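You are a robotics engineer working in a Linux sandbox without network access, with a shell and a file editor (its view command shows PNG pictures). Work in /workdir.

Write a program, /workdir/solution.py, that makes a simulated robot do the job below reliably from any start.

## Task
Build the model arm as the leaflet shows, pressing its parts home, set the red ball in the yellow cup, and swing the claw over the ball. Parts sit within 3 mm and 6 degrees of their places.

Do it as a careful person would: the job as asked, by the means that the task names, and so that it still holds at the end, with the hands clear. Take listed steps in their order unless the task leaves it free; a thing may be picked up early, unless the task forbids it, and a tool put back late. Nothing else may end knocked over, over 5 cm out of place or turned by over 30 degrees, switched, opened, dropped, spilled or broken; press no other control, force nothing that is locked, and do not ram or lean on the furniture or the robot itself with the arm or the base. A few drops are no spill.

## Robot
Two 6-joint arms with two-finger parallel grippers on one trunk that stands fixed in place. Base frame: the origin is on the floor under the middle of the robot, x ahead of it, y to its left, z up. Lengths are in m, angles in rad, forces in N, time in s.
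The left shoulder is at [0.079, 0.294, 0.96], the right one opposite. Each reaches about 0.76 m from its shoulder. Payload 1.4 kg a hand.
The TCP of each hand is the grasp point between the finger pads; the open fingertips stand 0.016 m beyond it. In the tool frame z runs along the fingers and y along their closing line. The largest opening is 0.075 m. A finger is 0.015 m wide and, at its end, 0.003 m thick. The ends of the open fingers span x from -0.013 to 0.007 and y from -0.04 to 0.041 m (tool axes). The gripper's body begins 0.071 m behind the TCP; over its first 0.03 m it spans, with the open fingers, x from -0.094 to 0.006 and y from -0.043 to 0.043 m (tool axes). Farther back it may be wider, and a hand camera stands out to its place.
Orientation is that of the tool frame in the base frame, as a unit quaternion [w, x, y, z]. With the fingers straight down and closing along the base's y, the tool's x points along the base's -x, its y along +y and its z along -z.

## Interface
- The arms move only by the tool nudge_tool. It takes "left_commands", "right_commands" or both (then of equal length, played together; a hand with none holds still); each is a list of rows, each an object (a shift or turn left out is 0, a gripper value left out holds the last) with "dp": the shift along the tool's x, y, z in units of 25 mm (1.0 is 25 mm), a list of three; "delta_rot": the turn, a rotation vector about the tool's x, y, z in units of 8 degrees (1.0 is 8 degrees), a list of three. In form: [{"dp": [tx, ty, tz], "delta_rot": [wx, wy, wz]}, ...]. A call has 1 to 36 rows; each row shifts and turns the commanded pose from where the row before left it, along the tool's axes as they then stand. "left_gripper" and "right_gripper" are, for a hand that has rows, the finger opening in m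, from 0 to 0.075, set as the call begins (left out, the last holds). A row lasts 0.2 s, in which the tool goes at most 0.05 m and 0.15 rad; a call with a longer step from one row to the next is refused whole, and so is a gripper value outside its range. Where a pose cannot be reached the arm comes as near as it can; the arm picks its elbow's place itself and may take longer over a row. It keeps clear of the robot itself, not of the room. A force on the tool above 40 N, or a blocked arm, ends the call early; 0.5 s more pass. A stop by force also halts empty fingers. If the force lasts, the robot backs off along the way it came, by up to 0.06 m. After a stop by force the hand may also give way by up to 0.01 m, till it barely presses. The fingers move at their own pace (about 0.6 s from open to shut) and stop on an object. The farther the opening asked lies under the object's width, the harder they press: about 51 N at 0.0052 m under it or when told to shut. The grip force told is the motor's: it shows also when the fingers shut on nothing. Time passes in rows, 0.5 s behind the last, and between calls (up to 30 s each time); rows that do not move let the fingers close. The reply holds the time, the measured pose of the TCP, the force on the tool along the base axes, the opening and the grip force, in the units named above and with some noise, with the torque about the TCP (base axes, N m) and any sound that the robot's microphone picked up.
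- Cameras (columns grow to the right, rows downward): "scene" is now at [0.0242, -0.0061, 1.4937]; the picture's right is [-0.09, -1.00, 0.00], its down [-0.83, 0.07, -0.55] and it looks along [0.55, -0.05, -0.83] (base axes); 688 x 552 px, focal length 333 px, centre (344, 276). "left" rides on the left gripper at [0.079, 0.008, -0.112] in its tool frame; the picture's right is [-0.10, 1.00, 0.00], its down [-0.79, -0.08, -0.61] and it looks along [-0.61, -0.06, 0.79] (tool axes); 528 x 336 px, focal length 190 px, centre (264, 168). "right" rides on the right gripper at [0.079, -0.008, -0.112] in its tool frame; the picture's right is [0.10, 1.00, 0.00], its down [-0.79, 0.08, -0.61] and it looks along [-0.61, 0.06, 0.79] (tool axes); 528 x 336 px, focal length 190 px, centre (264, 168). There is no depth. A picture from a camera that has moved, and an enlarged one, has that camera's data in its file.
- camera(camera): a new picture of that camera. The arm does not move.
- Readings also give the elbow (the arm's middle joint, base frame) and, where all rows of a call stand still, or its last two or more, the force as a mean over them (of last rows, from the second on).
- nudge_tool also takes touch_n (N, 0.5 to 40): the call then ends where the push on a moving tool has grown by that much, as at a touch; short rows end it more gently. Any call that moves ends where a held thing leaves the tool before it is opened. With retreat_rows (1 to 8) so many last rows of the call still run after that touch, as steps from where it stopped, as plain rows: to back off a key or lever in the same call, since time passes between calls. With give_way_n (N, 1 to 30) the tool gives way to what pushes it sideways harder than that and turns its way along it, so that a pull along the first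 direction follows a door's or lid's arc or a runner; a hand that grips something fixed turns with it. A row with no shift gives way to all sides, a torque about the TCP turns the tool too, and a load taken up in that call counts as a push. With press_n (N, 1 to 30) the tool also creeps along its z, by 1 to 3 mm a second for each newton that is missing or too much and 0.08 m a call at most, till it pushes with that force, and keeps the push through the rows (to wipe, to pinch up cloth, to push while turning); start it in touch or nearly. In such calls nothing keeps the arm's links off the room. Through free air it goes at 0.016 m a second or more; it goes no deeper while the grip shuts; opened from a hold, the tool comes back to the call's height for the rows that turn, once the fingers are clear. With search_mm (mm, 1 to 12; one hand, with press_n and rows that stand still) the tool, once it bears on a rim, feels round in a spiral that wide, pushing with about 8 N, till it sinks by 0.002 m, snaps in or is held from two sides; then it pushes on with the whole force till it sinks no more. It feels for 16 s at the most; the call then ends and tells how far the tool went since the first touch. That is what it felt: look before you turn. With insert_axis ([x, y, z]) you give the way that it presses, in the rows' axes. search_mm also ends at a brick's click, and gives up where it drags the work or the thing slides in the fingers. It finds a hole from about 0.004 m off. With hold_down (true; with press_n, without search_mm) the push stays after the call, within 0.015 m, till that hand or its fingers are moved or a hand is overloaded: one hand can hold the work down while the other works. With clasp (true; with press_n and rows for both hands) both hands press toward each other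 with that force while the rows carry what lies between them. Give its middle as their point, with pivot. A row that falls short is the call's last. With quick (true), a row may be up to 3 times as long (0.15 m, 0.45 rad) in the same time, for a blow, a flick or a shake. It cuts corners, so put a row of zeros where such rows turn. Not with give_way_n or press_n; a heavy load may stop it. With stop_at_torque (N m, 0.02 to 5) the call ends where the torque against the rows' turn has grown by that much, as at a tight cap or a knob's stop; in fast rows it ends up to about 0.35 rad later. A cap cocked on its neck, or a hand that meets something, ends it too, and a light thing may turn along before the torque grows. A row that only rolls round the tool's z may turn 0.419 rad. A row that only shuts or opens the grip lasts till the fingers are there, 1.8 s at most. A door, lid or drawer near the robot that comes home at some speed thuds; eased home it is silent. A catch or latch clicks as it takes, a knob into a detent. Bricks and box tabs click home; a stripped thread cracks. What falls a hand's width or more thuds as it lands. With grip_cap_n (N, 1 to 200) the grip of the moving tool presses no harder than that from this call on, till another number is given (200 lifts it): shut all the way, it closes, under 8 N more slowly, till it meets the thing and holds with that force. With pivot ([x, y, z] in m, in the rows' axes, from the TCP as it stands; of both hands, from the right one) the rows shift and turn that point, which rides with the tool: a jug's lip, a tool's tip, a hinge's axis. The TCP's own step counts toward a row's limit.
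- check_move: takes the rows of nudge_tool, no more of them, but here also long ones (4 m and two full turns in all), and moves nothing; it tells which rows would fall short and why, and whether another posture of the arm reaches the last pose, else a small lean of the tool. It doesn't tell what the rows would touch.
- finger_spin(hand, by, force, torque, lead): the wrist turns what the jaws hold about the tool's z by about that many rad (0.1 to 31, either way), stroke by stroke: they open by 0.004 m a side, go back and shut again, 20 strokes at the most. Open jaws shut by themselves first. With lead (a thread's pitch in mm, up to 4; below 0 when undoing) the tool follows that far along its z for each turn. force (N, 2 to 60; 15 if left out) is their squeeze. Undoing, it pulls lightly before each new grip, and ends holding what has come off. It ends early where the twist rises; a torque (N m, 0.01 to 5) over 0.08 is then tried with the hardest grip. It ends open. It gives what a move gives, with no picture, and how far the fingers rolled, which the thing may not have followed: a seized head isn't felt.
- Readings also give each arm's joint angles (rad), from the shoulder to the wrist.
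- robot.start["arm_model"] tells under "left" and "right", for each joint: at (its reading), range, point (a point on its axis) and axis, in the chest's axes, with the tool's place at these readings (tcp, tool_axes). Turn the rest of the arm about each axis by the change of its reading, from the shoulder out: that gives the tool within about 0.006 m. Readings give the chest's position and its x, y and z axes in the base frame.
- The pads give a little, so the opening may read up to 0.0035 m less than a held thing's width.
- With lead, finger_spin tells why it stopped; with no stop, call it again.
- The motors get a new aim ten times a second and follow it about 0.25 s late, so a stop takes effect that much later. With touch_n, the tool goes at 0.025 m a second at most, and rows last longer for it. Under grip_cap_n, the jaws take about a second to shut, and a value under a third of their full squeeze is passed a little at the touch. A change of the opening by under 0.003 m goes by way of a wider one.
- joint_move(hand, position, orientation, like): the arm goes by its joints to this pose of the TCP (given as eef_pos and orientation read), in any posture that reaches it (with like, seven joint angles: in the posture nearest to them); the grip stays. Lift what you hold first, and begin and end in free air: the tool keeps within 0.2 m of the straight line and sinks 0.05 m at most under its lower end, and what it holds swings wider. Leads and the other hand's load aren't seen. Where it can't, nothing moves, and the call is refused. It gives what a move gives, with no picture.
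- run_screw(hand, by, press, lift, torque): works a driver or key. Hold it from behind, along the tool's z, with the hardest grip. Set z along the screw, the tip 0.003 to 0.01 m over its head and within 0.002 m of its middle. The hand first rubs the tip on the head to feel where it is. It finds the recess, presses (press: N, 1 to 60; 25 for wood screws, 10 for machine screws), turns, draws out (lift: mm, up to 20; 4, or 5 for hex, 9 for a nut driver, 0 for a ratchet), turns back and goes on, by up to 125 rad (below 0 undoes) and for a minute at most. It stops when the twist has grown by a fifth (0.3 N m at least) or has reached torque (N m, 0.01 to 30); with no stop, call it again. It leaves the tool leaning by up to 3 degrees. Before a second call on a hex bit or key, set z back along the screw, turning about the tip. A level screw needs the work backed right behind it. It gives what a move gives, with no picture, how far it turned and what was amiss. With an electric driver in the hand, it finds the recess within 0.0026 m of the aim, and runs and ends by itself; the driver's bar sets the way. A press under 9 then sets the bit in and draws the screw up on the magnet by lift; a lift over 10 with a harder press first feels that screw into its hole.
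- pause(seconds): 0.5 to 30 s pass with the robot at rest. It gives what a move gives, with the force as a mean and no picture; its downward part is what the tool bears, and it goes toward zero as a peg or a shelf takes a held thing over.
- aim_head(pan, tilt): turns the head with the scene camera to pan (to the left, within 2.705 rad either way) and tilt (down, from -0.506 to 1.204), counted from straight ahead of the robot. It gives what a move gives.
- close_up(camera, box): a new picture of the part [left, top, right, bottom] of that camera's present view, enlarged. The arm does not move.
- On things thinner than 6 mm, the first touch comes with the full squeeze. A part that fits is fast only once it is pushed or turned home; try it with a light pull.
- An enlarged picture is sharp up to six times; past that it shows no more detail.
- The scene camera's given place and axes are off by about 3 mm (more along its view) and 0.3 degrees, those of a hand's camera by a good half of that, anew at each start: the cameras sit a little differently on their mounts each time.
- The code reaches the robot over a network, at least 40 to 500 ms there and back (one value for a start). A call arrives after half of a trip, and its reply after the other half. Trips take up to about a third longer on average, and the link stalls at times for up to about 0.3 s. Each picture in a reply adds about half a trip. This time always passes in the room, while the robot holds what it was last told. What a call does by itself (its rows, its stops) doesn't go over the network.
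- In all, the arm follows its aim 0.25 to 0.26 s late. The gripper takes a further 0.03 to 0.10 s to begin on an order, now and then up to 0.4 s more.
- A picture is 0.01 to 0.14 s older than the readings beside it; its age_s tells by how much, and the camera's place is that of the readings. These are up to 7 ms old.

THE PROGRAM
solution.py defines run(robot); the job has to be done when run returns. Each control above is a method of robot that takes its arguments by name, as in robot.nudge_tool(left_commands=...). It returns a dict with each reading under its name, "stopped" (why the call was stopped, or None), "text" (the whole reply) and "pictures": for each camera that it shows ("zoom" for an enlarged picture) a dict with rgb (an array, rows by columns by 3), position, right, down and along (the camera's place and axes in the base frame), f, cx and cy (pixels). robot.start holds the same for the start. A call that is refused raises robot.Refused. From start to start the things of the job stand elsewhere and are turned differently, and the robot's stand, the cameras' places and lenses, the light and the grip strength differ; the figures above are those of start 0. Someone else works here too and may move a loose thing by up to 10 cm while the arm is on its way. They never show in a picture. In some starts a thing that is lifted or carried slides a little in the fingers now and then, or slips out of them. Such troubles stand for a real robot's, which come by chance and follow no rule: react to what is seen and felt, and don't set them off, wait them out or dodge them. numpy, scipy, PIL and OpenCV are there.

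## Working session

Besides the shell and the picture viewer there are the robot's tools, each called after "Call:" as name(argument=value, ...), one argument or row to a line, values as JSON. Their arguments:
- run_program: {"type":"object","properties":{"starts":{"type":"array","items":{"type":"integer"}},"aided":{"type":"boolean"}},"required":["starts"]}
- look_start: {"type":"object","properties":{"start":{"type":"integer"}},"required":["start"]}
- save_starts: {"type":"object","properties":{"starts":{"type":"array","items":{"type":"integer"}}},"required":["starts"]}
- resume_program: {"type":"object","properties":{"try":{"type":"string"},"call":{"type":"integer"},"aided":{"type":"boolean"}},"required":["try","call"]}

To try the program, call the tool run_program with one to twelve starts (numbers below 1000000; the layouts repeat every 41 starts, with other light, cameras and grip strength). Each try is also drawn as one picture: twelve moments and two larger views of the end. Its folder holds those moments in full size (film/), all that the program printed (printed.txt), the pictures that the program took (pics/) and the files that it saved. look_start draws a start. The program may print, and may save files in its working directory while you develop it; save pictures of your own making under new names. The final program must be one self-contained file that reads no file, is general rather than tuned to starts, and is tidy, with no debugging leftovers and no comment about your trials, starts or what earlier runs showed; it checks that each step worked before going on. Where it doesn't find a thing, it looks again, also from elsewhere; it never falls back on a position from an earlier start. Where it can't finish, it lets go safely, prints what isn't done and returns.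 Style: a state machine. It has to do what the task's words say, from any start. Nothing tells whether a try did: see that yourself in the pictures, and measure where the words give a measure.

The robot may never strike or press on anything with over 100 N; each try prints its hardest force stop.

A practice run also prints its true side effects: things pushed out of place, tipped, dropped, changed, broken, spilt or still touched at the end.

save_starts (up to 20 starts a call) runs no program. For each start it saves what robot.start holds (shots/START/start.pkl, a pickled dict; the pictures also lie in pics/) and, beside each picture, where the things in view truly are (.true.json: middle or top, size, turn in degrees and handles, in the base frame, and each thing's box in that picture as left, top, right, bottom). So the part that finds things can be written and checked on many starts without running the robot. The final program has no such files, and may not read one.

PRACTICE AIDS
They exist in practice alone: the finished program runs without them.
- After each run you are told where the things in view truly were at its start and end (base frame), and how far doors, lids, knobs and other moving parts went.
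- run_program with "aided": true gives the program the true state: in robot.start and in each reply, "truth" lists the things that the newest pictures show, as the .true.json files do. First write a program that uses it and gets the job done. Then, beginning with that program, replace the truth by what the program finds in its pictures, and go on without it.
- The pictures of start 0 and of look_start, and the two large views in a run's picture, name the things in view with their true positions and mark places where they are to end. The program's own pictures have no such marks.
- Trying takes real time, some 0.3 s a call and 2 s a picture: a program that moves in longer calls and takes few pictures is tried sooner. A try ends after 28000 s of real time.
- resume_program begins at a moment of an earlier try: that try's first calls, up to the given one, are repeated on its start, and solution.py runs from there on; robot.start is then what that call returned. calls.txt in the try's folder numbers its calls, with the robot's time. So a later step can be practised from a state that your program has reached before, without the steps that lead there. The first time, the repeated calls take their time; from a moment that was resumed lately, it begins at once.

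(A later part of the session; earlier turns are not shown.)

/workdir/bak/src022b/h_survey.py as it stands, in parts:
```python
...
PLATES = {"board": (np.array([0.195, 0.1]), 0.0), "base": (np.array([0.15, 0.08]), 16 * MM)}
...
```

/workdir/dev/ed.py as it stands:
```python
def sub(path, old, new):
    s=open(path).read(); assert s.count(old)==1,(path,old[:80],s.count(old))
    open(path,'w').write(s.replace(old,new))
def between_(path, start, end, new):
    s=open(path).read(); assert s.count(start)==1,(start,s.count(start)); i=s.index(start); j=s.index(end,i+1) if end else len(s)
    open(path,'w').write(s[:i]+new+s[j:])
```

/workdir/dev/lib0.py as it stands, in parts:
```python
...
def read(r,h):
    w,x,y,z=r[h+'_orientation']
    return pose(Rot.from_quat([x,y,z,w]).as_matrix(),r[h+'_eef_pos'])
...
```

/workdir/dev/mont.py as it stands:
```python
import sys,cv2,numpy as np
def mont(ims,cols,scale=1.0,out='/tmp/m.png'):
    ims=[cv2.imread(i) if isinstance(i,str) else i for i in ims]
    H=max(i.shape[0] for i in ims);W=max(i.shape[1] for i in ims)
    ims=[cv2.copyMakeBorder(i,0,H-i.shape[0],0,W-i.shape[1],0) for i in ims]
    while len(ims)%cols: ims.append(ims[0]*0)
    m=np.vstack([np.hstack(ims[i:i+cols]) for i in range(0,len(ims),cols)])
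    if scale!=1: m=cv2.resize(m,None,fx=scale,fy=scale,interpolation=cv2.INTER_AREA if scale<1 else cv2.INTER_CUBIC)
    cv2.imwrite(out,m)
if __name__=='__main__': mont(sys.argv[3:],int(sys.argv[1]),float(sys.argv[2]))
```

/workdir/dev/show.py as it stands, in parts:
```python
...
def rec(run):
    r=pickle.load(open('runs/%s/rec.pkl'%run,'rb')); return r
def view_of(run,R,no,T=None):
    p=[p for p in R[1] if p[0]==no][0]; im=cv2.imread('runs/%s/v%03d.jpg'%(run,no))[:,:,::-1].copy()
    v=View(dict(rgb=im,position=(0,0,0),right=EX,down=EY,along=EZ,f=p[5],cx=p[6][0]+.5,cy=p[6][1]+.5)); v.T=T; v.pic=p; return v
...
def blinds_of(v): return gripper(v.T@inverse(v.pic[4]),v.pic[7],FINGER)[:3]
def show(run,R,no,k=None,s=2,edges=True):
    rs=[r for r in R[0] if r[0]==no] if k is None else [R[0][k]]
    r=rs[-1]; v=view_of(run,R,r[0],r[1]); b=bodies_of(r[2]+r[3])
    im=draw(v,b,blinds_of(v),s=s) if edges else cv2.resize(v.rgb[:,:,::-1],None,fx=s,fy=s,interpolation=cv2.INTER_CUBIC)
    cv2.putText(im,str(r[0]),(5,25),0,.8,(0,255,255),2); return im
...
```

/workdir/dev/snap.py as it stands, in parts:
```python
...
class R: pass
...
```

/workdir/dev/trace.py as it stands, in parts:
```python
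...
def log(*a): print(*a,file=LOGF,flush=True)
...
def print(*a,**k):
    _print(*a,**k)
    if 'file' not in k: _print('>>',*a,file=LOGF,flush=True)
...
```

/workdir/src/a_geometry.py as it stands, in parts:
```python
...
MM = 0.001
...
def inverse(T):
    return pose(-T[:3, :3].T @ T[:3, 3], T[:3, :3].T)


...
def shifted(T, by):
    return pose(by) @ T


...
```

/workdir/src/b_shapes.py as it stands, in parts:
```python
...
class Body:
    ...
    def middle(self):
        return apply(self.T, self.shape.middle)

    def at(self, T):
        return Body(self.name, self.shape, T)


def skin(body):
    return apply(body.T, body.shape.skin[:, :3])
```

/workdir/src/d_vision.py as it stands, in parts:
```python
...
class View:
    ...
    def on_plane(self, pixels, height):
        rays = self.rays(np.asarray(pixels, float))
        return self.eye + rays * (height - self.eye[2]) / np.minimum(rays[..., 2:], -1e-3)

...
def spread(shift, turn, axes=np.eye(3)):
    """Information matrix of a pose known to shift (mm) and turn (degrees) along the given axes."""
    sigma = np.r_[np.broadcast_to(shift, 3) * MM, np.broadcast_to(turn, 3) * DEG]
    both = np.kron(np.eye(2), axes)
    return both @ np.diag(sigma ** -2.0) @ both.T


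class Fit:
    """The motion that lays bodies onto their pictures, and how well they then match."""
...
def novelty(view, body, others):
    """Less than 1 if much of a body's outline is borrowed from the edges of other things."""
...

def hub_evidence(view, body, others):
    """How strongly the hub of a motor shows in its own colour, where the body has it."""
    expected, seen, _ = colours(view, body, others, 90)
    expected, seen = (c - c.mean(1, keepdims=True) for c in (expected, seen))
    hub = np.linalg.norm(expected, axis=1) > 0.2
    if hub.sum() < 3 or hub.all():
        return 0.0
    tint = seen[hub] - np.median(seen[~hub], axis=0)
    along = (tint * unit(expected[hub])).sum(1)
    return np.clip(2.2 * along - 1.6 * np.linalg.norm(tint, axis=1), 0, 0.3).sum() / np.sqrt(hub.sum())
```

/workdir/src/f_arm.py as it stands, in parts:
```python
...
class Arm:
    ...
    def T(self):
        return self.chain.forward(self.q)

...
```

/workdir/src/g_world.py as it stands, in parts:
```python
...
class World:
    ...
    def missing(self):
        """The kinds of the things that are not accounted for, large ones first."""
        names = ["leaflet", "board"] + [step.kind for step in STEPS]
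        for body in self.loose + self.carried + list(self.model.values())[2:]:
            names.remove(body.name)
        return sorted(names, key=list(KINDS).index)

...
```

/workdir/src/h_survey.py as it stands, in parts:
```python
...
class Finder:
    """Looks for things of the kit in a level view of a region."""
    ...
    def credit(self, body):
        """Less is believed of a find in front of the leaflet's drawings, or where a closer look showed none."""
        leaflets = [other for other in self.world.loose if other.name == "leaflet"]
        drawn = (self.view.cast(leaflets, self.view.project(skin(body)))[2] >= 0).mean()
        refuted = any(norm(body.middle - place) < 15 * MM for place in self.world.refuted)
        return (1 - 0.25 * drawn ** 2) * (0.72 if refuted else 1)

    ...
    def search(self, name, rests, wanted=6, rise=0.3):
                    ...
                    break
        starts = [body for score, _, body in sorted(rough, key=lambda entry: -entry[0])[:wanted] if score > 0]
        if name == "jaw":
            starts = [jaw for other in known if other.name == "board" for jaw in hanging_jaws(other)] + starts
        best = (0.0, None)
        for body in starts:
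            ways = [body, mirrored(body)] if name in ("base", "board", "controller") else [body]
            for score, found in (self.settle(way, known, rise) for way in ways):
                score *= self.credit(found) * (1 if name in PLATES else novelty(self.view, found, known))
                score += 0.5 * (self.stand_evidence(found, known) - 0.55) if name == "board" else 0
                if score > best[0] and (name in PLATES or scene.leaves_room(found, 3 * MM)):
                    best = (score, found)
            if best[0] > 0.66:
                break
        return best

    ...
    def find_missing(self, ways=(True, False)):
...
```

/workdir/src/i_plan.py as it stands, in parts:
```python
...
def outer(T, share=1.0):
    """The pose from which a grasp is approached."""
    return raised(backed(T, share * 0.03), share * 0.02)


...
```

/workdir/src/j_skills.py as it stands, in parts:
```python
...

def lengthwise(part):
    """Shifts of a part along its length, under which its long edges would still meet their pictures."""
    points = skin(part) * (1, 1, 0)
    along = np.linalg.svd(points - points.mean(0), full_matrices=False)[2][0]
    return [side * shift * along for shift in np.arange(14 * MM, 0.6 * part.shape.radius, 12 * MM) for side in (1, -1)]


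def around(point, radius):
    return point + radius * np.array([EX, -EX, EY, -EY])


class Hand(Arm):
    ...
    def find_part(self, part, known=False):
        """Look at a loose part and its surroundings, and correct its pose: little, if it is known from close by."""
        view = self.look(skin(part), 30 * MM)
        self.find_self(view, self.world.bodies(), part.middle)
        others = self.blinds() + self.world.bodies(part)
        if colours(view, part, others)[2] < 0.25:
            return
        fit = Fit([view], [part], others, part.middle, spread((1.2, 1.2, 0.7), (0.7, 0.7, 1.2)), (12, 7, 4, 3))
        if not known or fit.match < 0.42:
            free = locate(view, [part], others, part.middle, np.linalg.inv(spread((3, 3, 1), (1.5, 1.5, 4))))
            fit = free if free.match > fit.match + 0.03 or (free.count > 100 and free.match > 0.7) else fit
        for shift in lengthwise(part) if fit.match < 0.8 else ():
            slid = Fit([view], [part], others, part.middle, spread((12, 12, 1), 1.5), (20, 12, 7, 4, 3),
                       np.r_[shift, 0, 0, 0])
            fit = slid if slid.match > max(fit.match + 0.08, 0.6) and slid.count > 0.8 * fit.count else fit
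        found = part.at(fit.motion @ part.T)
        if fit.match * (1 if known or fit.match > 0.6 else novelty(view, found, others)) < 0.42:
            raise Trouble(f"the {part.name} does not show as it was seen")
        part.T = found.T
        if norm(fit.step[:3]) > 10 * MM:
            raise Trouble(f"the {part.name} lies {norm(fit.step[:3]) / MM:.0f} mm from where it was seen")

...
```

```bash
cd /workdir; export OMP_NUM_THREADS=1 OPENBLAS_NUM_THREADS=1; python3 - <<'E'
exec(open('dev/ed.py').read())
J='src/j_skills.py'
between_(J,'def lengthwise(part):','def around(point','')
sub(J,'''        for shift in lengthwise(part) if fit.match < 0.8 else ():
            slid = Fit([view], [part], others, part.middle, spread((12, 12, 1), 1.5), (20, 12, 7, 4, 3),
                       np.r_[shift, 0, 0, 0])
            fit = slid if slid.match > max(fit.match + 0.08, 0.6) and slid.count > 0.8 * fit.count else fit
        found = part.at(fit.motion @ part.T)
        if fit.match * (1 if known or fit.match > 0.6 else novelty(view, found, others)) < 0.42:
''','''        shifts = np.arange(14 * MM, 0.6 * part.shape.radius, 12 * MM) if fit.match < 0.8 else ()
        for shift, side in itertools.product(shifts, (1, -1)):
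            slid = Fit([view], [part], others, part.middle, spread((12, 12, 1), 1.5), (20, 12, 7, 4, 3),
                       np.r_[side * shift * lengthwise(part), 0, 0, 0])
            fit = slid if slid.match > max(fit.match + 0.08, 0.6) and slid.count > 0.8 * fit.count else fit
        found = part.at(fit.motion @ part.T)
        match = fit.match * (1 if known or fit.match > 0.6 else novelty(view, found, others))
        if match * (1 if known or match > 0.75 else distinctness(view, found, others)) < 0.42:
''')
sub('src/d_vision.py','''def hub_evidence(''','''def lengthwise(body):
    """The level direction in which a body is longest."""
    points = skin(body) * (1, 1, 0)
    return np.linalg.svd(points - points.mean(0), full_matrices=False)[2][0]


def distinctness(view, body, others):
    """Less than 1 if a small body matches nearly as well further along, as it does on lines that only pass by."""
    if body.shape.radius > 0.08 or body.shape.ball:
        return 1.0
    here, *aside = (Fit([view], [body.at(shifted(body.T, shift))], others, body.middle + shift,
                        spread((1.5, 1.5, 0.3), (0.3, 0.3, 1)), (5, 3))
                    for shift in np.outer((0, 0.7, -0.7), body.shape.radius * lengthwise(body)))
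    rival = max(fit.match * min(fit.count / 50, 1) for fit in aside)
    return float(np.clip(2 - 1.6 * rival / (here.match + 0.01), 0.3, 1))


def hub_evidence(''')
sub('src/h_survey.py','''                score *= self.credit(found) * (1 if name in PLATES else novelty(self.view, found, known))
''','''                score *= self.credit(found)
                if score > best[0] and name not in PLATES:
                    score *= novelty(self.view, found, known) * distinctness(self.view, found, known)
''')
E
cat > dev/t_look.py <<'E'
exec(open('dev/snap.py').read().split("if __name__")[0]); snapload=load
exec(open('dev/show.py').read().split("exec(open('dev/vis.py').read())")[1].split("if __name__")[0])
import re
_s=Finder.search
def s2(self,n,r,*a,**k):
    x=_s(self,n,r,*a,**k); print('    ',n,len(r),a,'%.2f'%x[0],x[1] and (x[1].middle*1000).round()); return x
Finder.search=s2
run=sys.argv[1]; R=rec(run); name=sys.argv[2]; call=0; lines=open('runs/%s/log.txt'%run).read().split('\n')
for i,l in enumerate(lines):
    m=re.match(r'== \d+ call (\d+)',l); call=int(m[1]) if m else call
    if 'travel<look_over' in l:
        fits=[re.match(r'\s+fit#(\d+)/(\d+) .* m([\d.]+)',x) for x in lines[i+1:i+3]]; fits=[f for f in fits if f]
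        if not fits: continue
        f=max(fits,key=lambda f:float(f[3])); r=R[0][int(f[2])]; no=r[0]
        w,arms=snapload(run,max(call,R[2][0][0])); bad=[b for b in w.loose if b.name==name and .52<b.middle[0]<.6 and -.01<b.middle[1]<.2]
        w.loose=[b for b in w.loose if b not in bad]
        base=[T for n,T in r[2] if n=='base'][0]; T=w.model['base'].T@inverse(base)@r[1]
        t=[p[8] for p in R[1] if p[0]==no][0]; nos=[p[0] for p in R[1] if p[8]==t and p[0]>no]
        views=[view_of(run,R,k,T) for k in nos]; v0=view_of(run,R,no,T)
        spot=v0.on_plane(v0.size/2,w.floor); reach=.17 if len(nos)>3 else .09
        print(call,no,nos,spot.round(3),w.missing()); t0=time.time()
        Finder(views,w,spot[[0,0,1,1]]+reach*np.array([-1,1.4,-1,1]),blinds_of(v0)).find_missing(); print('  ->',w.missing(),[(b.middle*1000).round() for b in w.loose if b.name==name],'%.0fs'%(time.time()-t0),flush=True)
E
timeout 550 python3 dev/t_look.py 030_start47 jaw
```

```text
Traceback (most recent call last):
  File "/workdir/dev/t_look.py", line 15, in <module>
    w,arms=snapload(run,max(call,R[2][0][0])); bad=[b for b in w.loose if b.name==name and .52<b.middle[0]<.6 and -.01<b.middle[1]<.2]
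           ~~~~~~~~^^^^^^^^^^^^^^^^^^^^^^^^^^
  File "<string>", line 6, in load
TypeError: 'tuple' object is not callable
```

```bash
cd /workdir && ls && ls dev && cat dev/t_look.py && cat dev/snap.py && diff -r bak/src030 src
```

```text
__pycache__
bak
dev
mk.sh
pics
runs
shots
solution.py
src
start0
tab.py
tab2.py
an1.py
ba.py
ba2.py
ba3.py
ba4.py
brief.sh
cad.json
cad.py
e10.py
e11.py
e12.py
e13.py
e17.py
e19.py
e21.py
ed.py
heights.py
kin0.py
lib0.py
lint.py
matches.py
meas.py
mont.py
mount.sh
mounts.py
probe.py
resume.py
show.py
snap.py
story.sh
survey_runs.txt
t_board.py
t_depth.py
t_fake.py
t_len.py
t_look.py
t_new.py
t_plan.py
t_stand.py
t_stripe.py
t_survey.py
t_why.py
trace.py
truthworld.py
vis.py
world0.pkl
world1.pkl
world10.pkl
world11.pkl
world12.pkl
world13.pkl
world14.pkl
world15.pkl
world16.pkl
world17.pkl
world18.pkl
world2.pkl
world3.pkl
world4.pkl
world5.pkl
world6.pkl
world7.pkl
world8.pkl
world9.pkl
exec(open('dev/snap.py').read().split("if __name__")[0]); snapload=load
exec(open('dev/show.py').read().split("exec(open('dev/vis.py').read())")[1].split("if __name__")[0])
import re
_s=Finder.search
def s2(self,n,r,*a,**k):
    x=_s(self,n,r,*a,**k); print('    ',n,len(r),a,'%.2f'%x[0],x[1] and (x[1].middle*1000).round()); return x
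Finder.search=s2
run=sys.argv[1]; R=rec(run); name=sys.argv[2]; call=0; lines=open('runs/%s/log.txt'%run).read().split('\n')
for i,l in enumerate(lines):
    m=re.match(r'== \d+ call (\d+)',l); call=int(m[1]) if m else call
    if 'travel<look_over' in l:
        fits=[re.match(r'\s+fit#(\d+)/(\d+) .* m([\d.]+)',x) for x in lines[i+1:i+3]]; fits=[f for f in fits if f]
        if not fits: continue
        f=max(fits,key=lambda f:float(f[3])); r=R[0][int(f[2])]; no=r[0]
        w,arms=snapload(run,max(call,R[2][0][0])); bad=[b for b in w.loose if b.name==name and .52<b.middle[0]<.6 and -.01<b.middle[1]<.2]
        w.loose=[b for b in w.loose if b not in bad]
        base=[T for n,T in r[2] if n=='base'][0]; T=w.model['base'].T@inverse(base)@r[1]
        t=[p[8] for p in R[1] if p[0]==no][0]; nos=[p[0] for p in R[1] if p[8]==t and p[0]>no]
        views=[view_of(run,R,k,T) for k in nos]; v0=view_of(run,R,no,T)
        spot=v0.on_plane(v0.size/2,w.floor); reach=.17 if len(nos)>3 else .09
        print(call,no,nos,spot.round(3),w.missing()); t0=time.time()
        Finder(views,w,spot[[0,0,1,1]]+reach*np.array([-1,1.4,-1,1]),blinds_of(v0)).find_missing(); print('  ->',w.missing(),[(b.middle*1000).round() for b in w.loose if b.name==name],'%.0fs'%(time.time()-t0),flush=True)
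exec(open('dev/vis.py').read())
class R: pass
def desc(h):
    T=h.T; return '%s(%.0f,%.0f,%.0f)t%.0f/g%.0f%s c%.1f'%(h.arm.hand[0].upper(),*(h.part[:2,3]*1000),(h.part[2,3]-.74)*1000,np.degrees(np.arccos(-T[2,2])),h.gape*1000,'L' if norm(gap(h.T,h.part@h.grasp.T)[3:])>.02 else '',h.cost)
def load(run,call=None):
    n=int(run.split('start')[1]); r=R(); r.start=pickle.load(open('shots/%d/start.pkl'%(n if os.path.exists('shots/%d'%n) else 0),'rb'))
    S=pickle.load(open('runs/%s/rec.pkl'%run,'rb'))[2]; sn=pickle.loads([s for c,s in S if call is None or c<=call][-1]); w=World()
    w.floor=sn['floor']; w.loose=[Body(n,KINDS[n].shape,T) for n,T in sn['loose']]; w.model={k:Body(n,KINDS[n].shape,T) for k,(n,T) in sn['model'].items()}
    for k in sn['clutter']: sh=Shape(); sh.hull(k/MM,'black'); w.clutter.append(Body('clutter',sh.done(),np.eye(4)))
    w.bare=np.unpackbits(sn['bare'])[:w.bare.size].reshape(w.bare.shape)>0 if 'bare' in sn else world(n).bare
    hands=[Hand(r,s,w) for s in('left','right')]; hands[0].partner,hands[1].partner=hands[::-1]
    for h,d in zip(hands,sn['hands']):
        for k,v in d.items():
            if k not in('load','grasp'): setattr(h,k,v)
        h.chain.shift,h.chain.bias=h.error[12:],h.error[:6]
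        if d['load']:
            h.load=Body(d['load'],KINDS[d['load']].shape,np.eye(4)); w.carried.append(h.load); T,wd,f=d['grasp']; h.grasp=Grasp(T,wd,0,f)
    return w,hands
def summary(H,arms): return ' '.join('%s %d best %.1f'%(a.hand[0],sum(c[0] is a for c in H),min([h.cost+c[1].cost for c,h in H.items() if c[0] is a]+[99])) for a in arms)
def why(w,arms):
    st=w.to_do()[0]; print(st.name,'seat',(w.seat(st)[:3,3]*1000).round(),'bias',[np.degrees(a.chain.bias).round(1) for a in arms])
    for p in w.loose:
        if p.name==st.kind:
            ro=Router(w,arms,p,st,{}); t=time.time(); P=ro.picks(); M=ro.mounts(ro.clasps); M={c:r.holds[0] for c,r in M.items()}
            rt=ro.from_rest(P,ro.onward)
            print('  part',(p.middle*1000).round(),'up',p.T[2,:3].round(2),'picks',summary(P,arms),'| mounts',summary(M,arms),'| route %.1f'%rt.cost,'%.0fs'%(time.time()-t))
if __name__=='__main__':
    for a in sys.argv[1:]:
        run,_,c=a.partition(':'); print('##',a); w,arms=load(run,int(c) if c else None); why(w,arms)
diff -r bak/src030/d_vision.py src/d_vision.py
294a295,311
> def lengthwise(body):
>     """The level direction in which a body is longest."""
>     points = skin(body) * (1, 1, 0)
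>     return np.linalg.svd(points - points.mean(0), full_matrices=False)[2][0]
> 
> 
> def distinctness(view, body, others):
>     """Less than 1 if a small body matches nearly as well further along, as it does on lines that only pass by."""
>     if body.shape.radius > 0.08 or body.shape.ball:
>         return 1.0
>     here, *aside = (Fit([view], [body.at(shifted(body.T, shift))], others, body.middle + shift,
>                         spread((1.5, 1.5, 0.3), (0.3, 0.3, 1)), (5, 3))
>                     for shift in np.outer((0, 0.7, -0.7), body.shape.radius * lengthwise(body)))
>     rival = max(fit.match * min(fit.count / 50, 1) for fit in aside)
>     return float(np.clip(2 - 1.6 * rival / (here.match + 0.01), 0.3, 1))
> 
> 
diff -r bak/src030/h_survey.py src/h_survey.py
184c184,186
<                 score *= self.credit(found) * (1 if name in PLATES else novelty(self.view, found, known))
---
>                 score *= self.credit(found)
>                 if score > best[0] and name not in PLATES:
>                     score *= novelty(self.view, found, known) * distinctness(self.view, found, known)
diff -r bak/src030/j_skills.py src/j_skills.py
26,32d25
< def lengthwise(part):
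<     """Shifts of a part along its length, under which its long edges would still meet their pictures."""
<     points = skin(part) * (1, 1, 0)
<     along = np.linalg.svd(points - points.mean(0), full_matrices=False)[2][0]
<     return [side * shift * along for shift in np.arange(14 * MM, 0.6 * part.shape.radius, 12 * MM) for side in (1, -1)]
< 
< 
111c104,105
<         for shift in lengthwise(part) if fit.match < 0.8 else ():
---
>         shifts = np.arange(14 * MM, 0.6 * part.shape.radius, 12 * MM) if fit.match < 0.8 else ()
>         for shift, side in itertools.product(shifts, (1, -1)):
113c107
<                        np.r_[shift, 0, 0, 0])
---
>                        np.r_[side * shift * lengthwise(part), 0, 0, 0])
116c110,111
<         if fit.match * (1 if known or fit.match > 0.6 else novelty(view, found, others)) < 0.42:
---
>         match = fit.match * (1 if known or fit.match > 0.6 else novelty(view, found, others))
>         if match * (1 if known or match > 0.75 else distinctness(view, found, others)) < 0.42:
```

```bash
cd /workdir && wc -l src/*.py && cat src/h_survey.py
```

```text
    88 src/a_geometry.py
   187 src/b_shapes.py
   319 src/c_parts.py
   321 src/d_vision.py
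   103 src/e_kinematics.py
   273 src/f_arm.py
    90 src/g_world.py
   330 src/h_survey.py
   224 src/i_plan.py
   505 src/j_skills.py
   346 src/k_routes.py
   167 src/l_job.py
  2953 total
# ---------------------------------------------------------------------------------------------
# Finding things on the desk
# ---------------------------------------------------------------------------------------------

PLAINER = {"ball": 0.2, "cup": 0.12, "board": 0.15, "leaflet": 0.12}


def tiles(view, region, floor):
    """Boxes of a view whose enlargements together show a region (x0, x1, y0, y1) of the desk."""
    corners = np.array(list(itertools.product(region[:2], region[2:], (floor, floor + 0.06))))
    low, high = np.clip([view.project(corners).min(0) - 8, view.project(corners).max(0) + 8], 0, view.size)
    size = view.size / np.clip(norm(corners.mean(0) - view.eye) / view.f / (0.55 * MM), 1, 6)
    counts = np.maximum(np.ceil((high - low - 8) / (size - 2)).astype(int), 1)
    low = np.minimum(low, view.size - size)
    return [np.r_[corner, corner + size] for corner in itertools.product(*map(np.linspace, low, high - size, counts))]


def level_view(views, floor, region, pixel=0.5 * MM):
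    """Pictures from one eye, redrawn as one that looks straight down on a region."""
    eye = views[0].eye
    size = (int((region[3] - region[2]) / pixel), int((region[1] - region[0]) / pixel))
    level = View({"rgb": np.zeros((*size[::-1], 3)), "position": eye, "right": -EY, "down": -EX, "along": -EZ,
                  "f": (eye[2] - floor) / pixel,
                  "cx": (region[3] - eye[1]) / pixel, "cy": (region[1] - eye[0]) / pixel})
    for view in views:
        lenses = [np.array([[v.f, 0, v.centre[0]], [0, v.f, v.centre[1]], [0, 0, 1]]) for v in (level, view)]
        warp = lenses[0] @ level.T[:3, :3].T @ view.T[:3, :3] @ np.linalg.inv(lenses[1])
        covered = cv2.warpPerspective(np.ones(view.rgb.shape[:2], np.uint8), warp, size, flags=cv2.INTER_NEAREST) > 0
        level.rgb[covered] = cv2.warpPerspective(view.rgb, warp, size, flags=cv2.INTER_CUBIC,
                                                 borderMode=cv2.BORDER_REPLICATE)[covered]
    return level


def template(kind, rest, eye):
    """Edge samples of a resting shape that show from about the direction of eye."""
    bearing = int(np.rint(np.arctan2(eye[1], eye[0]) / (20 * DEG))) % 18
    slope = int(np.rint(np.arctan2(norm(eye[:2]), eye[2]) / (20 * DEG)))
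    key = (rest.tobytes(), bearing, slope)
    if key not in kind.outlines:
        turn = rot(EZ * bearing * 20 * DEG) @ rot(EY * slope * 20 * DEG)
        view = View({"rgb": np.zeros((1, 1, 3)), "position": 0.9 * turn[:, 2], "right": turn[:, 1],
                     "down": turn[:, 0], "along": -turn[:, 2], "f": 1500, "cx": 0, "cy": 0})
        outline = Outline(view, [Body("", kind.shape, rest)], most=300, clip=False)
        total = np.cumsum(np.minimum(outline.weight, 0.5) - 0.22)
        some = np.searchsorted(total, (np.arange(90) + 0.5) / 90 * total[-1])
        kind.outlines[key] = (outline.points[some], outline.out[some], polarity_of(outline)[some])
    return kind.outlines[key]


def opened(mask, size):
    """A mask without its parts that are narrower than size."""
    return cv2.morphologyEx(mask.astype(np.uint8), cv2.MORPH_OPEN, np.ones((size, size)))


def mirrored(body):
    """The body turned by half a turn where it lies."""
    return body.at(twist(np.r_[0, 0, 0, np.pi * EZ], body.middle) @ body.T)


def hanging_jaws(board):
    return [Body("jaw", KINDS["jaw"].shape, board.T @ seat) for seat in STAND_SEATS]


class Finder:
    """Looks for things of the kit in a level view of a region."""

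    SHRINK, COARSE = 3, 6

    def __init__(self, views, world, region, blinds=()):
        self.world, self.region, self.blinds, self.tried = world, np.array(region), list(blinds), {}
        self.view = level_view(views, world.floor, self.region + (-0.05, 0.1, -0.08, 0.06))
        self.maps = EdgeMaps(self.view, self.SHRINK)
        some = np.mgrid[:self.view.size[0]:9, :self.view.size[1]:9].reshape(2, -1).T
        seen = self.view.rgb[some[:, 1], some[:, 0]]
        bare = seen.any(1) & (self.view.cast(world.bodies() + self.blinds, some)[1] == DESK_COLOUR).all(1)
        self.gain = log_colour(np.median(seen[bare], axis=0)) - log_colour(DESK_COLOUR)
        self.small = cv2.blur(self.view.rgb, (self.COARSE,) * 2)[::self.COARSE, ::self.COARSE].copy()
        self.oddness = np.abs(log_colour(self.small) - log_colour(cv2.medianBlur(self.small, 31))).max(2)

    def cells(self, points):
        """Rows and columns of points in the small picture."""
        cells = np.rint(self.view.project(points) / self.COARSE).astype(int)
        return tuple(np.clip(cells[:, ::-1], 0, np.array(self.oddness.shape) - 1).T)

    def places(self, kind, rest):
        """Likely poses of a shape that rests in one way on the desk, with their scores."""
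        view, shape, floor = self.view, kind.shape, self.world.floor
        pool = int(shape.radius / 0.06) + 1
        cell = pool * self.SHRINK * (view.eye[2] - floor) / view.f
        yaws = 1 if len(kind.turns) > 1 and rest[2, 2] ** 2 > 0.9 else int(2.2 * shape.radius / cell)
        turns = [rot(EZ * 2 * np.pi * i / yaws) for i in range(yaws)]
        if kind is KINDS["leaflet"]:
            turns = [turn for turn in turns if turn[0, 1] > 0.75]
        heights = apply(rest, shape.edges[:, :3])[:, 2] if len(shape.edges) else np.array([0.9, 1.1]) * shape.ball
        level = heights.mean()
        radius = int(np.clip(0.7 * (view.eye[2] - floor) / heights.std(), 10, 60))
        windows, stride, found = self.maps.windows(pool, radius), 2 * radius * cell, []
        for x, y in itertools.product(*(np.linspace(low, high, 2 * int((high - low) / stride) + 3)[1::2]
                                        for low, high in self.region.reshape(2, 2))):
            foot, scores = np.array([x, y, floor]), []
            for turn in turns:
                points, out, polarity = template(kind, rest, (view.eye - foot) @ turn)
                points = points @ turn.T + foot
                pixels = view.project(points)
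                normals = view.project(points + 1e-4 * out @ turn.T) - pixels
                scores.append(self.maps.scores(windows, pool, pixels, normals, polarity))
            best = np.max(scores, axis=0)
            for row, column in zip(*np.nonzero((best == cv2.dilate(best, np.ones((7, 7)))) & (best > 0.15))):
                pixel = view.project(foot + level * EZ) + (np.array([column, row]) - radius) * self.SHRINK * pool
                turn = turns[np.argmax([score[row, column] for score in scores])]
                found.append((best[row, column], pose(view.on_plane(pixel, floor + level) - level * EZ, turn) @ rest))
        return found

    def stands_out(self, shape, T):
        """How much a small shape at a pose differs in colour from what is round it."""
        cores = apply(T, [solid["middle"] for solid in shape.solids])
        return 0.3 + np.minimum(self.oddness[self.cells(cores)] / 0.4, 0.7).mean() if shape.radius < 0.06 else 1.0

    def raised(self, body):
        """The body moved along the line of sight onto the board or the base, if it is seen on one."""
        sight = self.view.eye - body.middle
        for other, (half, top) in ((other, PLATES[other.name]) for other in self.world.bodies()
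                                   if other.name in PLATES and body.name not in PLATES):
            lift = sight * (other.T[2, 3] + top - self.world.floor) / sight[2]
            if (np.abs(apply(inverse(other.T), body.middle + lift)[:2]) < half).all():
                return body.at(shifted(body.T, lift))
        return body

    def settle(self, body, others, rise=0.3):
        """Fit a body to the picture, letting it lean if that matches clearly better. Gives its score too."""
        big = body.shape.radius > 0.15
        reaches = (24, 16, 12, 9, 6, 4, 3) if body.shape.radius > 0.1 else (14, 9, 6, 4, 3)
        fit = Fit([self.view], [body], others, body.middle, spread((6, 6, rise), (0.1, 0.1, 6)), reaches)
        if 0.15 < fit.match < 0.8 and not big and len(KINDS[body.name].turns) == 1:
            leaning = Fit([self.view], [body], others, body.middle, spread((6, 6, 3), (8, 8, 8)),
                          (14, 12, 9, 6, 4, 3), fit.step)
            fit = leaning if leaning.match > fit.match + 0.1 else fit
        body = body.at(fit.motion @ body.T)
        return fit.match * likeness(self.view, body, others, self.gain) ** 0.5 + PLAINER.get(body.name, 0), body

    def credit(self, body):
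        """Less is believed of a find in front of the leaflet's drawings, or where a closer look showed none."""
        leaflets = [other for other in self.world.loose if other.name == "leaflet"]
        drawn = (self.view.cast(leaflets, self.view.project(skin(body)))[2] >= 0).mean()
        refuted = any(norm(body.middle - place) < 15 * MM for place in self.world.refuted)
        return (1 - 0.25 * drawn ** 2) * (0.72 if refuted else 1)

    def stand_evidence(self, board, known):
        """How well the stand of a board shows, or a jaw that hangs on it."""
        fit = Fit([self.view], [Body("stand", STAND, board.T)], known, board.middle,
                  spread((2, 2, 0.3), (0.1, 0.1, 0.5)), (6, 4, 3))
        return max(fit.match, *(self.settle(jaw, known + [board])[0] for jaw in hanging_jaws(board)))

    def search(self, name, rests, wanted=6, rise=0.3):
        """The body of a kind that matches best among those not yet known, with its score."""
        kind, known = KINDS[name], self.world.bodies() + self.blinds
        blocks = [other for other in known if other.name not in PLATES]
        scene = Scene(blocks)
        for rest in rests:
            if (name, rest.tobytes()) not in self.tried:
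                self.tried[name, rest.tobytes()] = [(score * self.stands_out(kind.shape, T), T)
                                                    for score, T in self.places(kind, rest)]
        places = sorted(itertools.chain(*(self.tried[name, rest.tobytes()] for rest in rests)), key=lambda p: -p[0])
        middles = np.array([apply(T, kind.shape.middle) for _, T in places]).reshape(-1, 3)
        hiding = self.view.cast(blocks + self.world.clutter, self.view.project(middles))[0]
        shows = hiding > np.linalg.norm(middles - self.view.eye, axis=1) - 0.02
        rough = []
        for score, T in itertools.islice(itertools.compress(places, shows), 60 * wanted):
            body = self.raised(Body(name, kind.shape, T))
            near = [other for _, other, there in rough if norm(there.middle - body.middle) < 25 * MM]
            if len(near) < 10 and all(np.abs((T - other) * (0.03, 0.03, 0.03, 1)).max() > 7 * MM for other in near):
                free = name in PLATES or scene.leaves_room(body, 5 * MM)
                score *= (likeness(self.view, body, known, self.gain) ** 0.5 * self.credit(body)) if free else 0
                rough.append((score, T, body))
                if sum(entry[0] > 0.08 for entry in rough) > 4 * wanted:
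                    break
        starts = [body for score, _, body in sorted(rough, key=lambda entry: -entry[0])[:wanted] if score > 0]
        if name == "jaw":
            starts = [jaw for other in known if other.name == "board" for jaw in hanging_jaws(other)] + starts
        best = (0.0, None)
        for body in starts:
            ways = [body, mirrored(body)] if name in ("base", "board", "controller") else [body]
            for score, found in (self.settle(way, known, rise) for way in ways):
                score *= self.credit(found)
                if score > best[0] and name not in PLATES:
                    score *= novelty(self.view, found, known) * distinctness(self.view, found, known)
                score += 0.5 * (self.stand_evidence(found, known) - 0.55) if name == "board" else 0
                if score > best[0] and (name in PLATES or scene.leaves_room(found, 3 * MM)):
                    best = (score, found)
            if best[0] > 0.66:
                break
        return best

    def find(self, name, usual):
        """A body of a kind: clearly in its usual way of resting, or else in any, with growing effort."""
        rests = KINDS[name].rests
        least = self.world.least_score
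        for wanted, enough in ((6, 0.55),) if usual else ((14, 0.56), (70, least), (70, least)):
            score, body = self.search(name, rests[:1] if usual else rests, wanted)
            if score >= enough and name not in ("orange", "blue", "green"):
                return body
            if score >= enough:
                evidence, body = self.named(body)
                if evidence > 0.4 or score > 0.58:
                    return body
                self.world.refuted.append(body.middle)
            elif enough == least:
                break
        return None

    def named(self, body):
        """A motor is told from the others, and its ends apart, by the colour of its hub."""
        known = self.world.bodies() + self.blinds
        taken = [other.name for other in known] + [load.name for load in self.world.carried]
        names = [name for name in (("orange",) if body.name == "orange" else ("blue", "green")) if name not in taken]
        ways = [self.settle(Body(name, KINDS[name].shape, T), known)[1]
                for name in names for T in (body.T, mirrored(body).T)]
        return max(((hub_evidence(self.view, way, known), way) for way in ways), key=lambda pair: pair[0])

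    def find_model(self):
        """Place the base with all that is on it, and read how the turntable stands."""
        world = self.world
        fixed = [body for body in world.model.values() if body not in world.tower()] if world.model else []
        fit = fixed and Fit([self.view], fixed, world.loose + world.tower(), fixed[0].middle,
                            spread((5, 5, 0.1), (0.05, 0.05, 3)), (14, 9, 6, 4, 3))
        if fit and fit.matches[0] > 0.55:
            world.move_model(fit.motion)
        else:
            model, world.model = world.model, {}
            score, base = self.search("base", KINDS["base"].rests, rise=0.3 if model else 10)
            world.model = model
            if score < 0.35:
                raise Trouble("the base is not to be seen")
            if model:
                world.move_model(base.T @ inverse(model["base"].T))
            else:
                world.floor = base.T[2, 3]
                world.model = {"base": base,
                               "turntable": Body("turntable", KINDS["turntable"].shape, base.T @ TURNTABLE_AXIS)}
        tower, axis = world.tower(), world.model["turntable"].T[:3, 3]
        others = [body for body in world.bodies() if body not in tower]
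        best, now = None, world.swing()
        for angle in [0] + sorted(np.arange(-45, 56, 10) - now / DEG, key=abs):
            fit = Fit([self.view], tower, others, axis, spread(0.05, (0.02, 0.02, 20)), (14, 9, 6, 4, 3, 3),
                      np.r_[0, 0, 0, EZ * angle * DEG])
            best = fit if best is None or fit.match > best.match else best
            if best.match > 0.8:
                break
        world.turn_tower(best.motion)

    def find_clutter(self):
        """Large dark things that are not of the kit, as blocks to keep clear of."""
        view, world, step = self.view, self.world, self.COARSE
        light = (log_colour(self.small) - log_colour(DESK_COLOUR) - self.gain).max(2)
        dark = opened((light < -0.6) & self.small.any(2), 4)
        rows, columns = np.nonzero(dark)
        known = view.cast(world.bodies(), np.c_[columns, rows] * float(step))[2] >= 0
        dark[rows[known], columns[known]] = 0
        dark = cv2.morphologyEx(opened(dark, 4), cv2.MORPH_CLOSE, np.ones((5, 5)))
        parts = Scene([body for body in world.loose if KINDS[body.name].holds])
        world.clutter = []
        for contour in cv2.findContours(dark, cv2.RETR_EXTERNAL, cv2.CHAIN_APPROX_SIMPLE)[0]:
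            if cv2.contourArea(contour) > 200:
                outline = cv2.approxPolyDP(cv2.convexHull(contour), 1, True)[:, 0] * step
                foot, shape = view.on_plane(outline, world.floor), Shape()
                shape.hull(np.r_[foot, foot + 0.035 * EZ] / MM, "black")
                block = Body("clutter", shape.done(), np.eye(4))
                if parts.clearance(block) > -5 * MM:
                    world.clutter.append(block)

    def find_bare_desk(self):
        """Map the plain stretches of the desk that adjoin the board and the base."""
        world = self.world
        light = log_colour(self.small) - log_colour(DESK_COLOUR) - self.gain
        slope = cv2.morphologyEx(light.mean(2), cv2.MORPH_GRADIENT, np.ones((3, 3)))
        plain = (np.abs(light).max(2) < 0.3) & (slope < 0.1)
        points = np.c_[DESK_GRID.reshape(-1, 2), np.full(DESK_GRID[..., 0].size, world.floor)]
        plain = opened(plain[self.cells(points)].reshape(DESK_GRID.shape[:2]), 5)
        rims = np.concatenate([rim(body, 0.03) for body in world.bodies() if body.name in PLATES])
        plain[DESK_GRID[..., 0] < rims[:, 0].min() + 0.03] = 0
        near = paint(np.zeros_like(plain), rims, 1)
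        patches = cv2.connectedComponents(plain)[1]
        world.bare = np.isin(patches, patches[(near & plain) > 0])

    def sighting(self, body):
        """A known body as it shows now: as it was if it is hidden, and None if it is gone."""
        others = self.world.bodies(body)
        if colours(self.view, body, others)[2] < 0.6 or not self.view.inside(self.view.project(body.middle), 40):
            return body
        score, found = self.settle(body, others)
        return found if score > 0.38 else None

    def find_missing(self, ways=(True, False)):
        for usual in ways:
            if not usual and self.world.missing():
                self.maps.mute(Outline(self.view, self.world.bodies(), most=6000))
                self.tried = {}
            for name in self.world.missing():
                found = self.find(name if name in self.world.missing() else "blue", usual)
                self.world.loose += [found] if found else []

    def find_strays(self):
        """The parts that only sit on the model and do not show there. Those found elsewhere are loose again."""
        world, unseen = self.world, []
        for step in reversed(STEPS):
            if step.name in world.model and not step.snaps and not self.sighting(world.model[step.name]):
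                found = self.find(step.kind, False)
                if found:
                    del world.model[step.name]
                    world.loose.append(found)
                else:
                    unseen.append(step.name)
        return unseen

    def survey(self):
        """Check all that is known against the picture, and search for what is missing."""
        world = self.world
        world.clutter = []
        self.find_model()
        for body in list(world.loose):
            found = self.sighting(body)
            if found:
                body.T = found.T
            elif body.name != "leaflet":
                world.loose.remove(body)
        for usual in (True, False):
            self.find_missing([usual])
            self.find_clutter()
        self.find_bare_desk()
        world.unseen = self.find_strays()
```

```bash
cd /workdir && export OMP_NUM_THREADS=1 OPENBLAS_NUM_THREADS=1 && sed -i 's/R=rec(run)/RR=rec(run)/; s/R\[0\]/RR[0]/g; s/R\[1\]/RR[1]/g; s/R\[2\]/RR[2]/g; s/view_of(run,R,/view_of(run,RR,/g' dev/t_look.py && cat dev/t_look.py && cat dev/show.py && cat dev/vis.py && cat mk.sh
```

```text
exec(open('dev/snap.py').read().split("if __name__")[0]); snapload=load
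exec(open('dev/show.py').read().split("exec(open('dev/vis.py').read())")[1].split("if __name__")[0])
import re
_s=Finder.search
def s2(self,n,r,*a,**k):
    x=_s(self,n,r,*a,**k); print('    ',n,len(r),a,'%.2f'%x[0],x[1] and (x[1].middle*1000).round()); return x
Finder.search=s2
run=sys.argv[1]; RR=rec(run); name=sys.argv[2]; call=0; lines=open('runs/%s/log.txt'%run).read().split('\n')
for i,l in enumerate(lines):
    m=re.match(r'== \d+ call (\d+)',l); call=int(m[1]) if m else call
    if 'travel<look_over' in l:
        fits=[re.match(r'\s+fit#(\d+)/(\d+) .* m([\d.]+)',x) for x in lines[i+1:i+3]]; fits=[f for f in fits if f]
        if not fits: continue
        f=max(fits,key=lambda f:float(f[3])); r=RR[0][int(f[2])]; no=r[0]
        w,arms=snapload(run,max(call,RR[2][0][0])); bad=[b for b in w.loose if b.name==name and .52<b.middle[0]<.6 and -.01<b.middle[1]<.2]
        w.loose=[b for b in w.loose if b not in bad]
        base=[T for n,T in r[2] if n=='base'][0]; T=w.model['base'].T@inverse(base)@r[1]
        t=[p[8] for p in RR[1] if p[0]==no][0]; nos=[p[0] for p in RR[1] if p[8]==t and p[0]>no]
        views=[view_of(run,RR,k,T) for k in nos]; v0=view_of(run,RR,no,T)
        spot=v0.on_plane(v0.size/2,w.floor); reach=.17 if len(nos)>3 else .09
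        print(call,no,nos,spot.round(3),w.missing()); t0=time.time()
        Finder(views,w,spot[[0,0,1,1]]+reach*np.array([-1,1.4,-1,1]),blinds_of(v0)).find_missing(); print('  ->',w.missing(),[(b.middle*1000).round() for b in w.loose if b.name==name],'%.0fs'%(time.time()-t0),flush=True)
exec(open('dev/vis.py').read())
SH={k:v.shape for k,v in KINDS.items()}
def rec(run):
    r=pickle.load(open('runs/%s/rec.pkl'%run,'rb')); return r
def view_of(run,R,no,T=None):
    p=[p for p in R[1] if p[0]==no][0]; im=cv2.imread('runs/%s/v%03d.jpg'%(run,no))[:,:,::-1].copy()
    v=View(dict(rgb=im,position=(0,0,0),right=EX,down=EY,along=EZ,f=p[5],cx=p[6][0]+.5,cy=p[6][1]+.5)); v.T=T; v.pic=p; return v
def bodies_of(l): return [Body(n,SH[n],T) for n,T in l if n in SH]
def blinds_of(v): return gripper(v.T@inverse(v.pic[4]),v.pic[7],FINGER)[:3]
def show(run,R,no,k=None,s=2,edges=True):
    rs=[r for r in R[0] if r[0]==no] if k is None else [R[0][k]]
    r=rs[-1]; v=view_of(run,R,r[0],r[1]); b=bodies_of(r[2]+r[3])
    im=draw(v,b,blinds_of(v),s=s) if edges else cv2.resize(v.rgb[:,:,::-1],None,fx=s,fy=s,interpolation=cv2.INTER_CUBIC)
    cv2.putText(im,str(r[0]),(5,25),0,.8,(0,255,255),2); return im
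if __name__=='__main__':
    run=sys.argv[1]; R=rec(run); s=float(os.environ.get('S',1.5)); ims=[]
    for a in sys.argv[2:]:
        e=not a.endswith('r'); a=a.rstrip('r'); ims.append(show(run,R,None,int(a[1:]),s,e) if a[0]=='/' else show(run,R,int(a),None,s,e))
    n=int(os.environ.get('C',2))
    while len(ims)%n: ims.append(ims[0]*0)
    cv2.imwrite('/tmp/m.png',np.vstack([np.hstack(ims[i:i+n]) for i in range(0,len(ims),n)]))
import sys,json,pickle,glob,os,time
for f in sorted(glob.glob('/workdir/src/[a-y]_*.py')): exec(compile(open(f).read(),f,'exec'))
sys.path.insert(0,'/workdir/dev')
from mont import mont
np.set_printoptions(precision=2,suppress=True,linewidth=200)
def load(fn):
    p=json.load(open(fn+'.json')); p['rgb']=cv2.imread(fn+'.png')[:,:,::-1].copy(); return View(p)
def draw(v,bodies,others=(),s=2,crop=None,im=None):
    o=Outline(v,bodies,others,most=4000)
    im=cv2.resize(v.rgb[:,:,::-1],None,fx=s,fy=s,interpolation=cv2.INTER_CUBIC if s>=1 else cv2.INTER_AREA)
    for p,sg in zip(o.pixels,o.signed): cv2.circle(im,tuple(np.round(((p+.5)*s-.5)*16).astype(int)),14,(0,255,0) if sg else (255,0,255),-1,cv2.LINE_AA,4)
    if crop and len(o):
        a=np.maximum((o.pixels.min(0)-crop)*s,0).astype(int); b=((o.pixels.max(0)+crop)*s).astype(int); im=im[a[1]:b[1],a[0]:b[0]]
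    return im
def sil(v,bodies,im,s=1):
    W,H=v.size; g=np.stack(np.meshgrid(np.arange(W),np.arange(H)),-1).reshape(-1,2).astype(float)
    o=v.cast(bodies,g)[2].reshape(H,W)
    for i in range(len(bodies)):
        for c in cv2.findContours((o==i).astype(np.uint8),cv2.RETR_LIST,1)[0]: cv2.polylines(im,[((c+.5)*s).astype(np.int32)],True,(0,255,255),1)
    return im
def mosaic(run):
    vs=[load(f[:-4]) for f in sorted(glob.glob(run+'/pics/*zoom.png'))[:8]]
    c=np.max([v.centre for v in vs],0); off=[np.rint(c-v.centre).astype(int) for v in vs]
    size=np.max(off,0)+vs[0].size; im=np.zeros((size[1],size[0],3),np.uint8)
    for v,o in zip(vs,off): im[o[1]:o[1]+v.size[1],o[0]:o[0]+v.size[0]]=v.rgb
    v=vs[0]; v.rgb=im; v.centre=c; v.size=size; return v
def truth(run):
    seen={}
    for tr in pickle.load(open(run+'/truth.pkl','rb')):
        for t in tr:
            if 'key' not in t['name']: seen[(t['name'],tuple(t['centre']))]=t
    return list(seen.values())
def rd(r,h):
    from scipy.spatial.transform import Rotation
    w,x,y,z=r[h+'_orientation']; return pose(r[h+'_eef_pos'],Rotation.from_quat([x,y,z,w]).as_matrix())
RUNS=[1,2,3,4,5,6,8,9,10,14,15,16]
def tiles_of(run): return [load(f[:-4]) for f in sorted(glob.glob(run+'/pics/*zoom.png'))[:8]]
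def world(s):
    w=World(); w.floor,l,m,c,*e=pickle.load(open('/workdir/dev/world%d.pkl'%s,'rb')); w.bare=e[0] if e else w.bare; w.loose=[Body(n,KINDS[n].shape,T) for n,T in l]; w.model={n:Body(n,KINDS[n].shape,T) for n,T in m.items()}
    for k in c: sh=Shape(); sh.hull(k/MM,'black'); w.clutter.append(Body('clutter',sh.done(),np.eye(4)))
    return w
#!/bin/sh
# mk.sh [dev files...] : concatenate sources (and dev files) into solution.py
cd /workdir; python3 - "$@" <<'P'
import sys,glob
open('solution.py','w').write('\n\n'.join(open(f).read().rstrip('\n')+'\n' for f in sorted(glob.glob('src/[a-z]_*.py'))+sys.argv[1:]))
P
python3 -m py_compile solution.py
```

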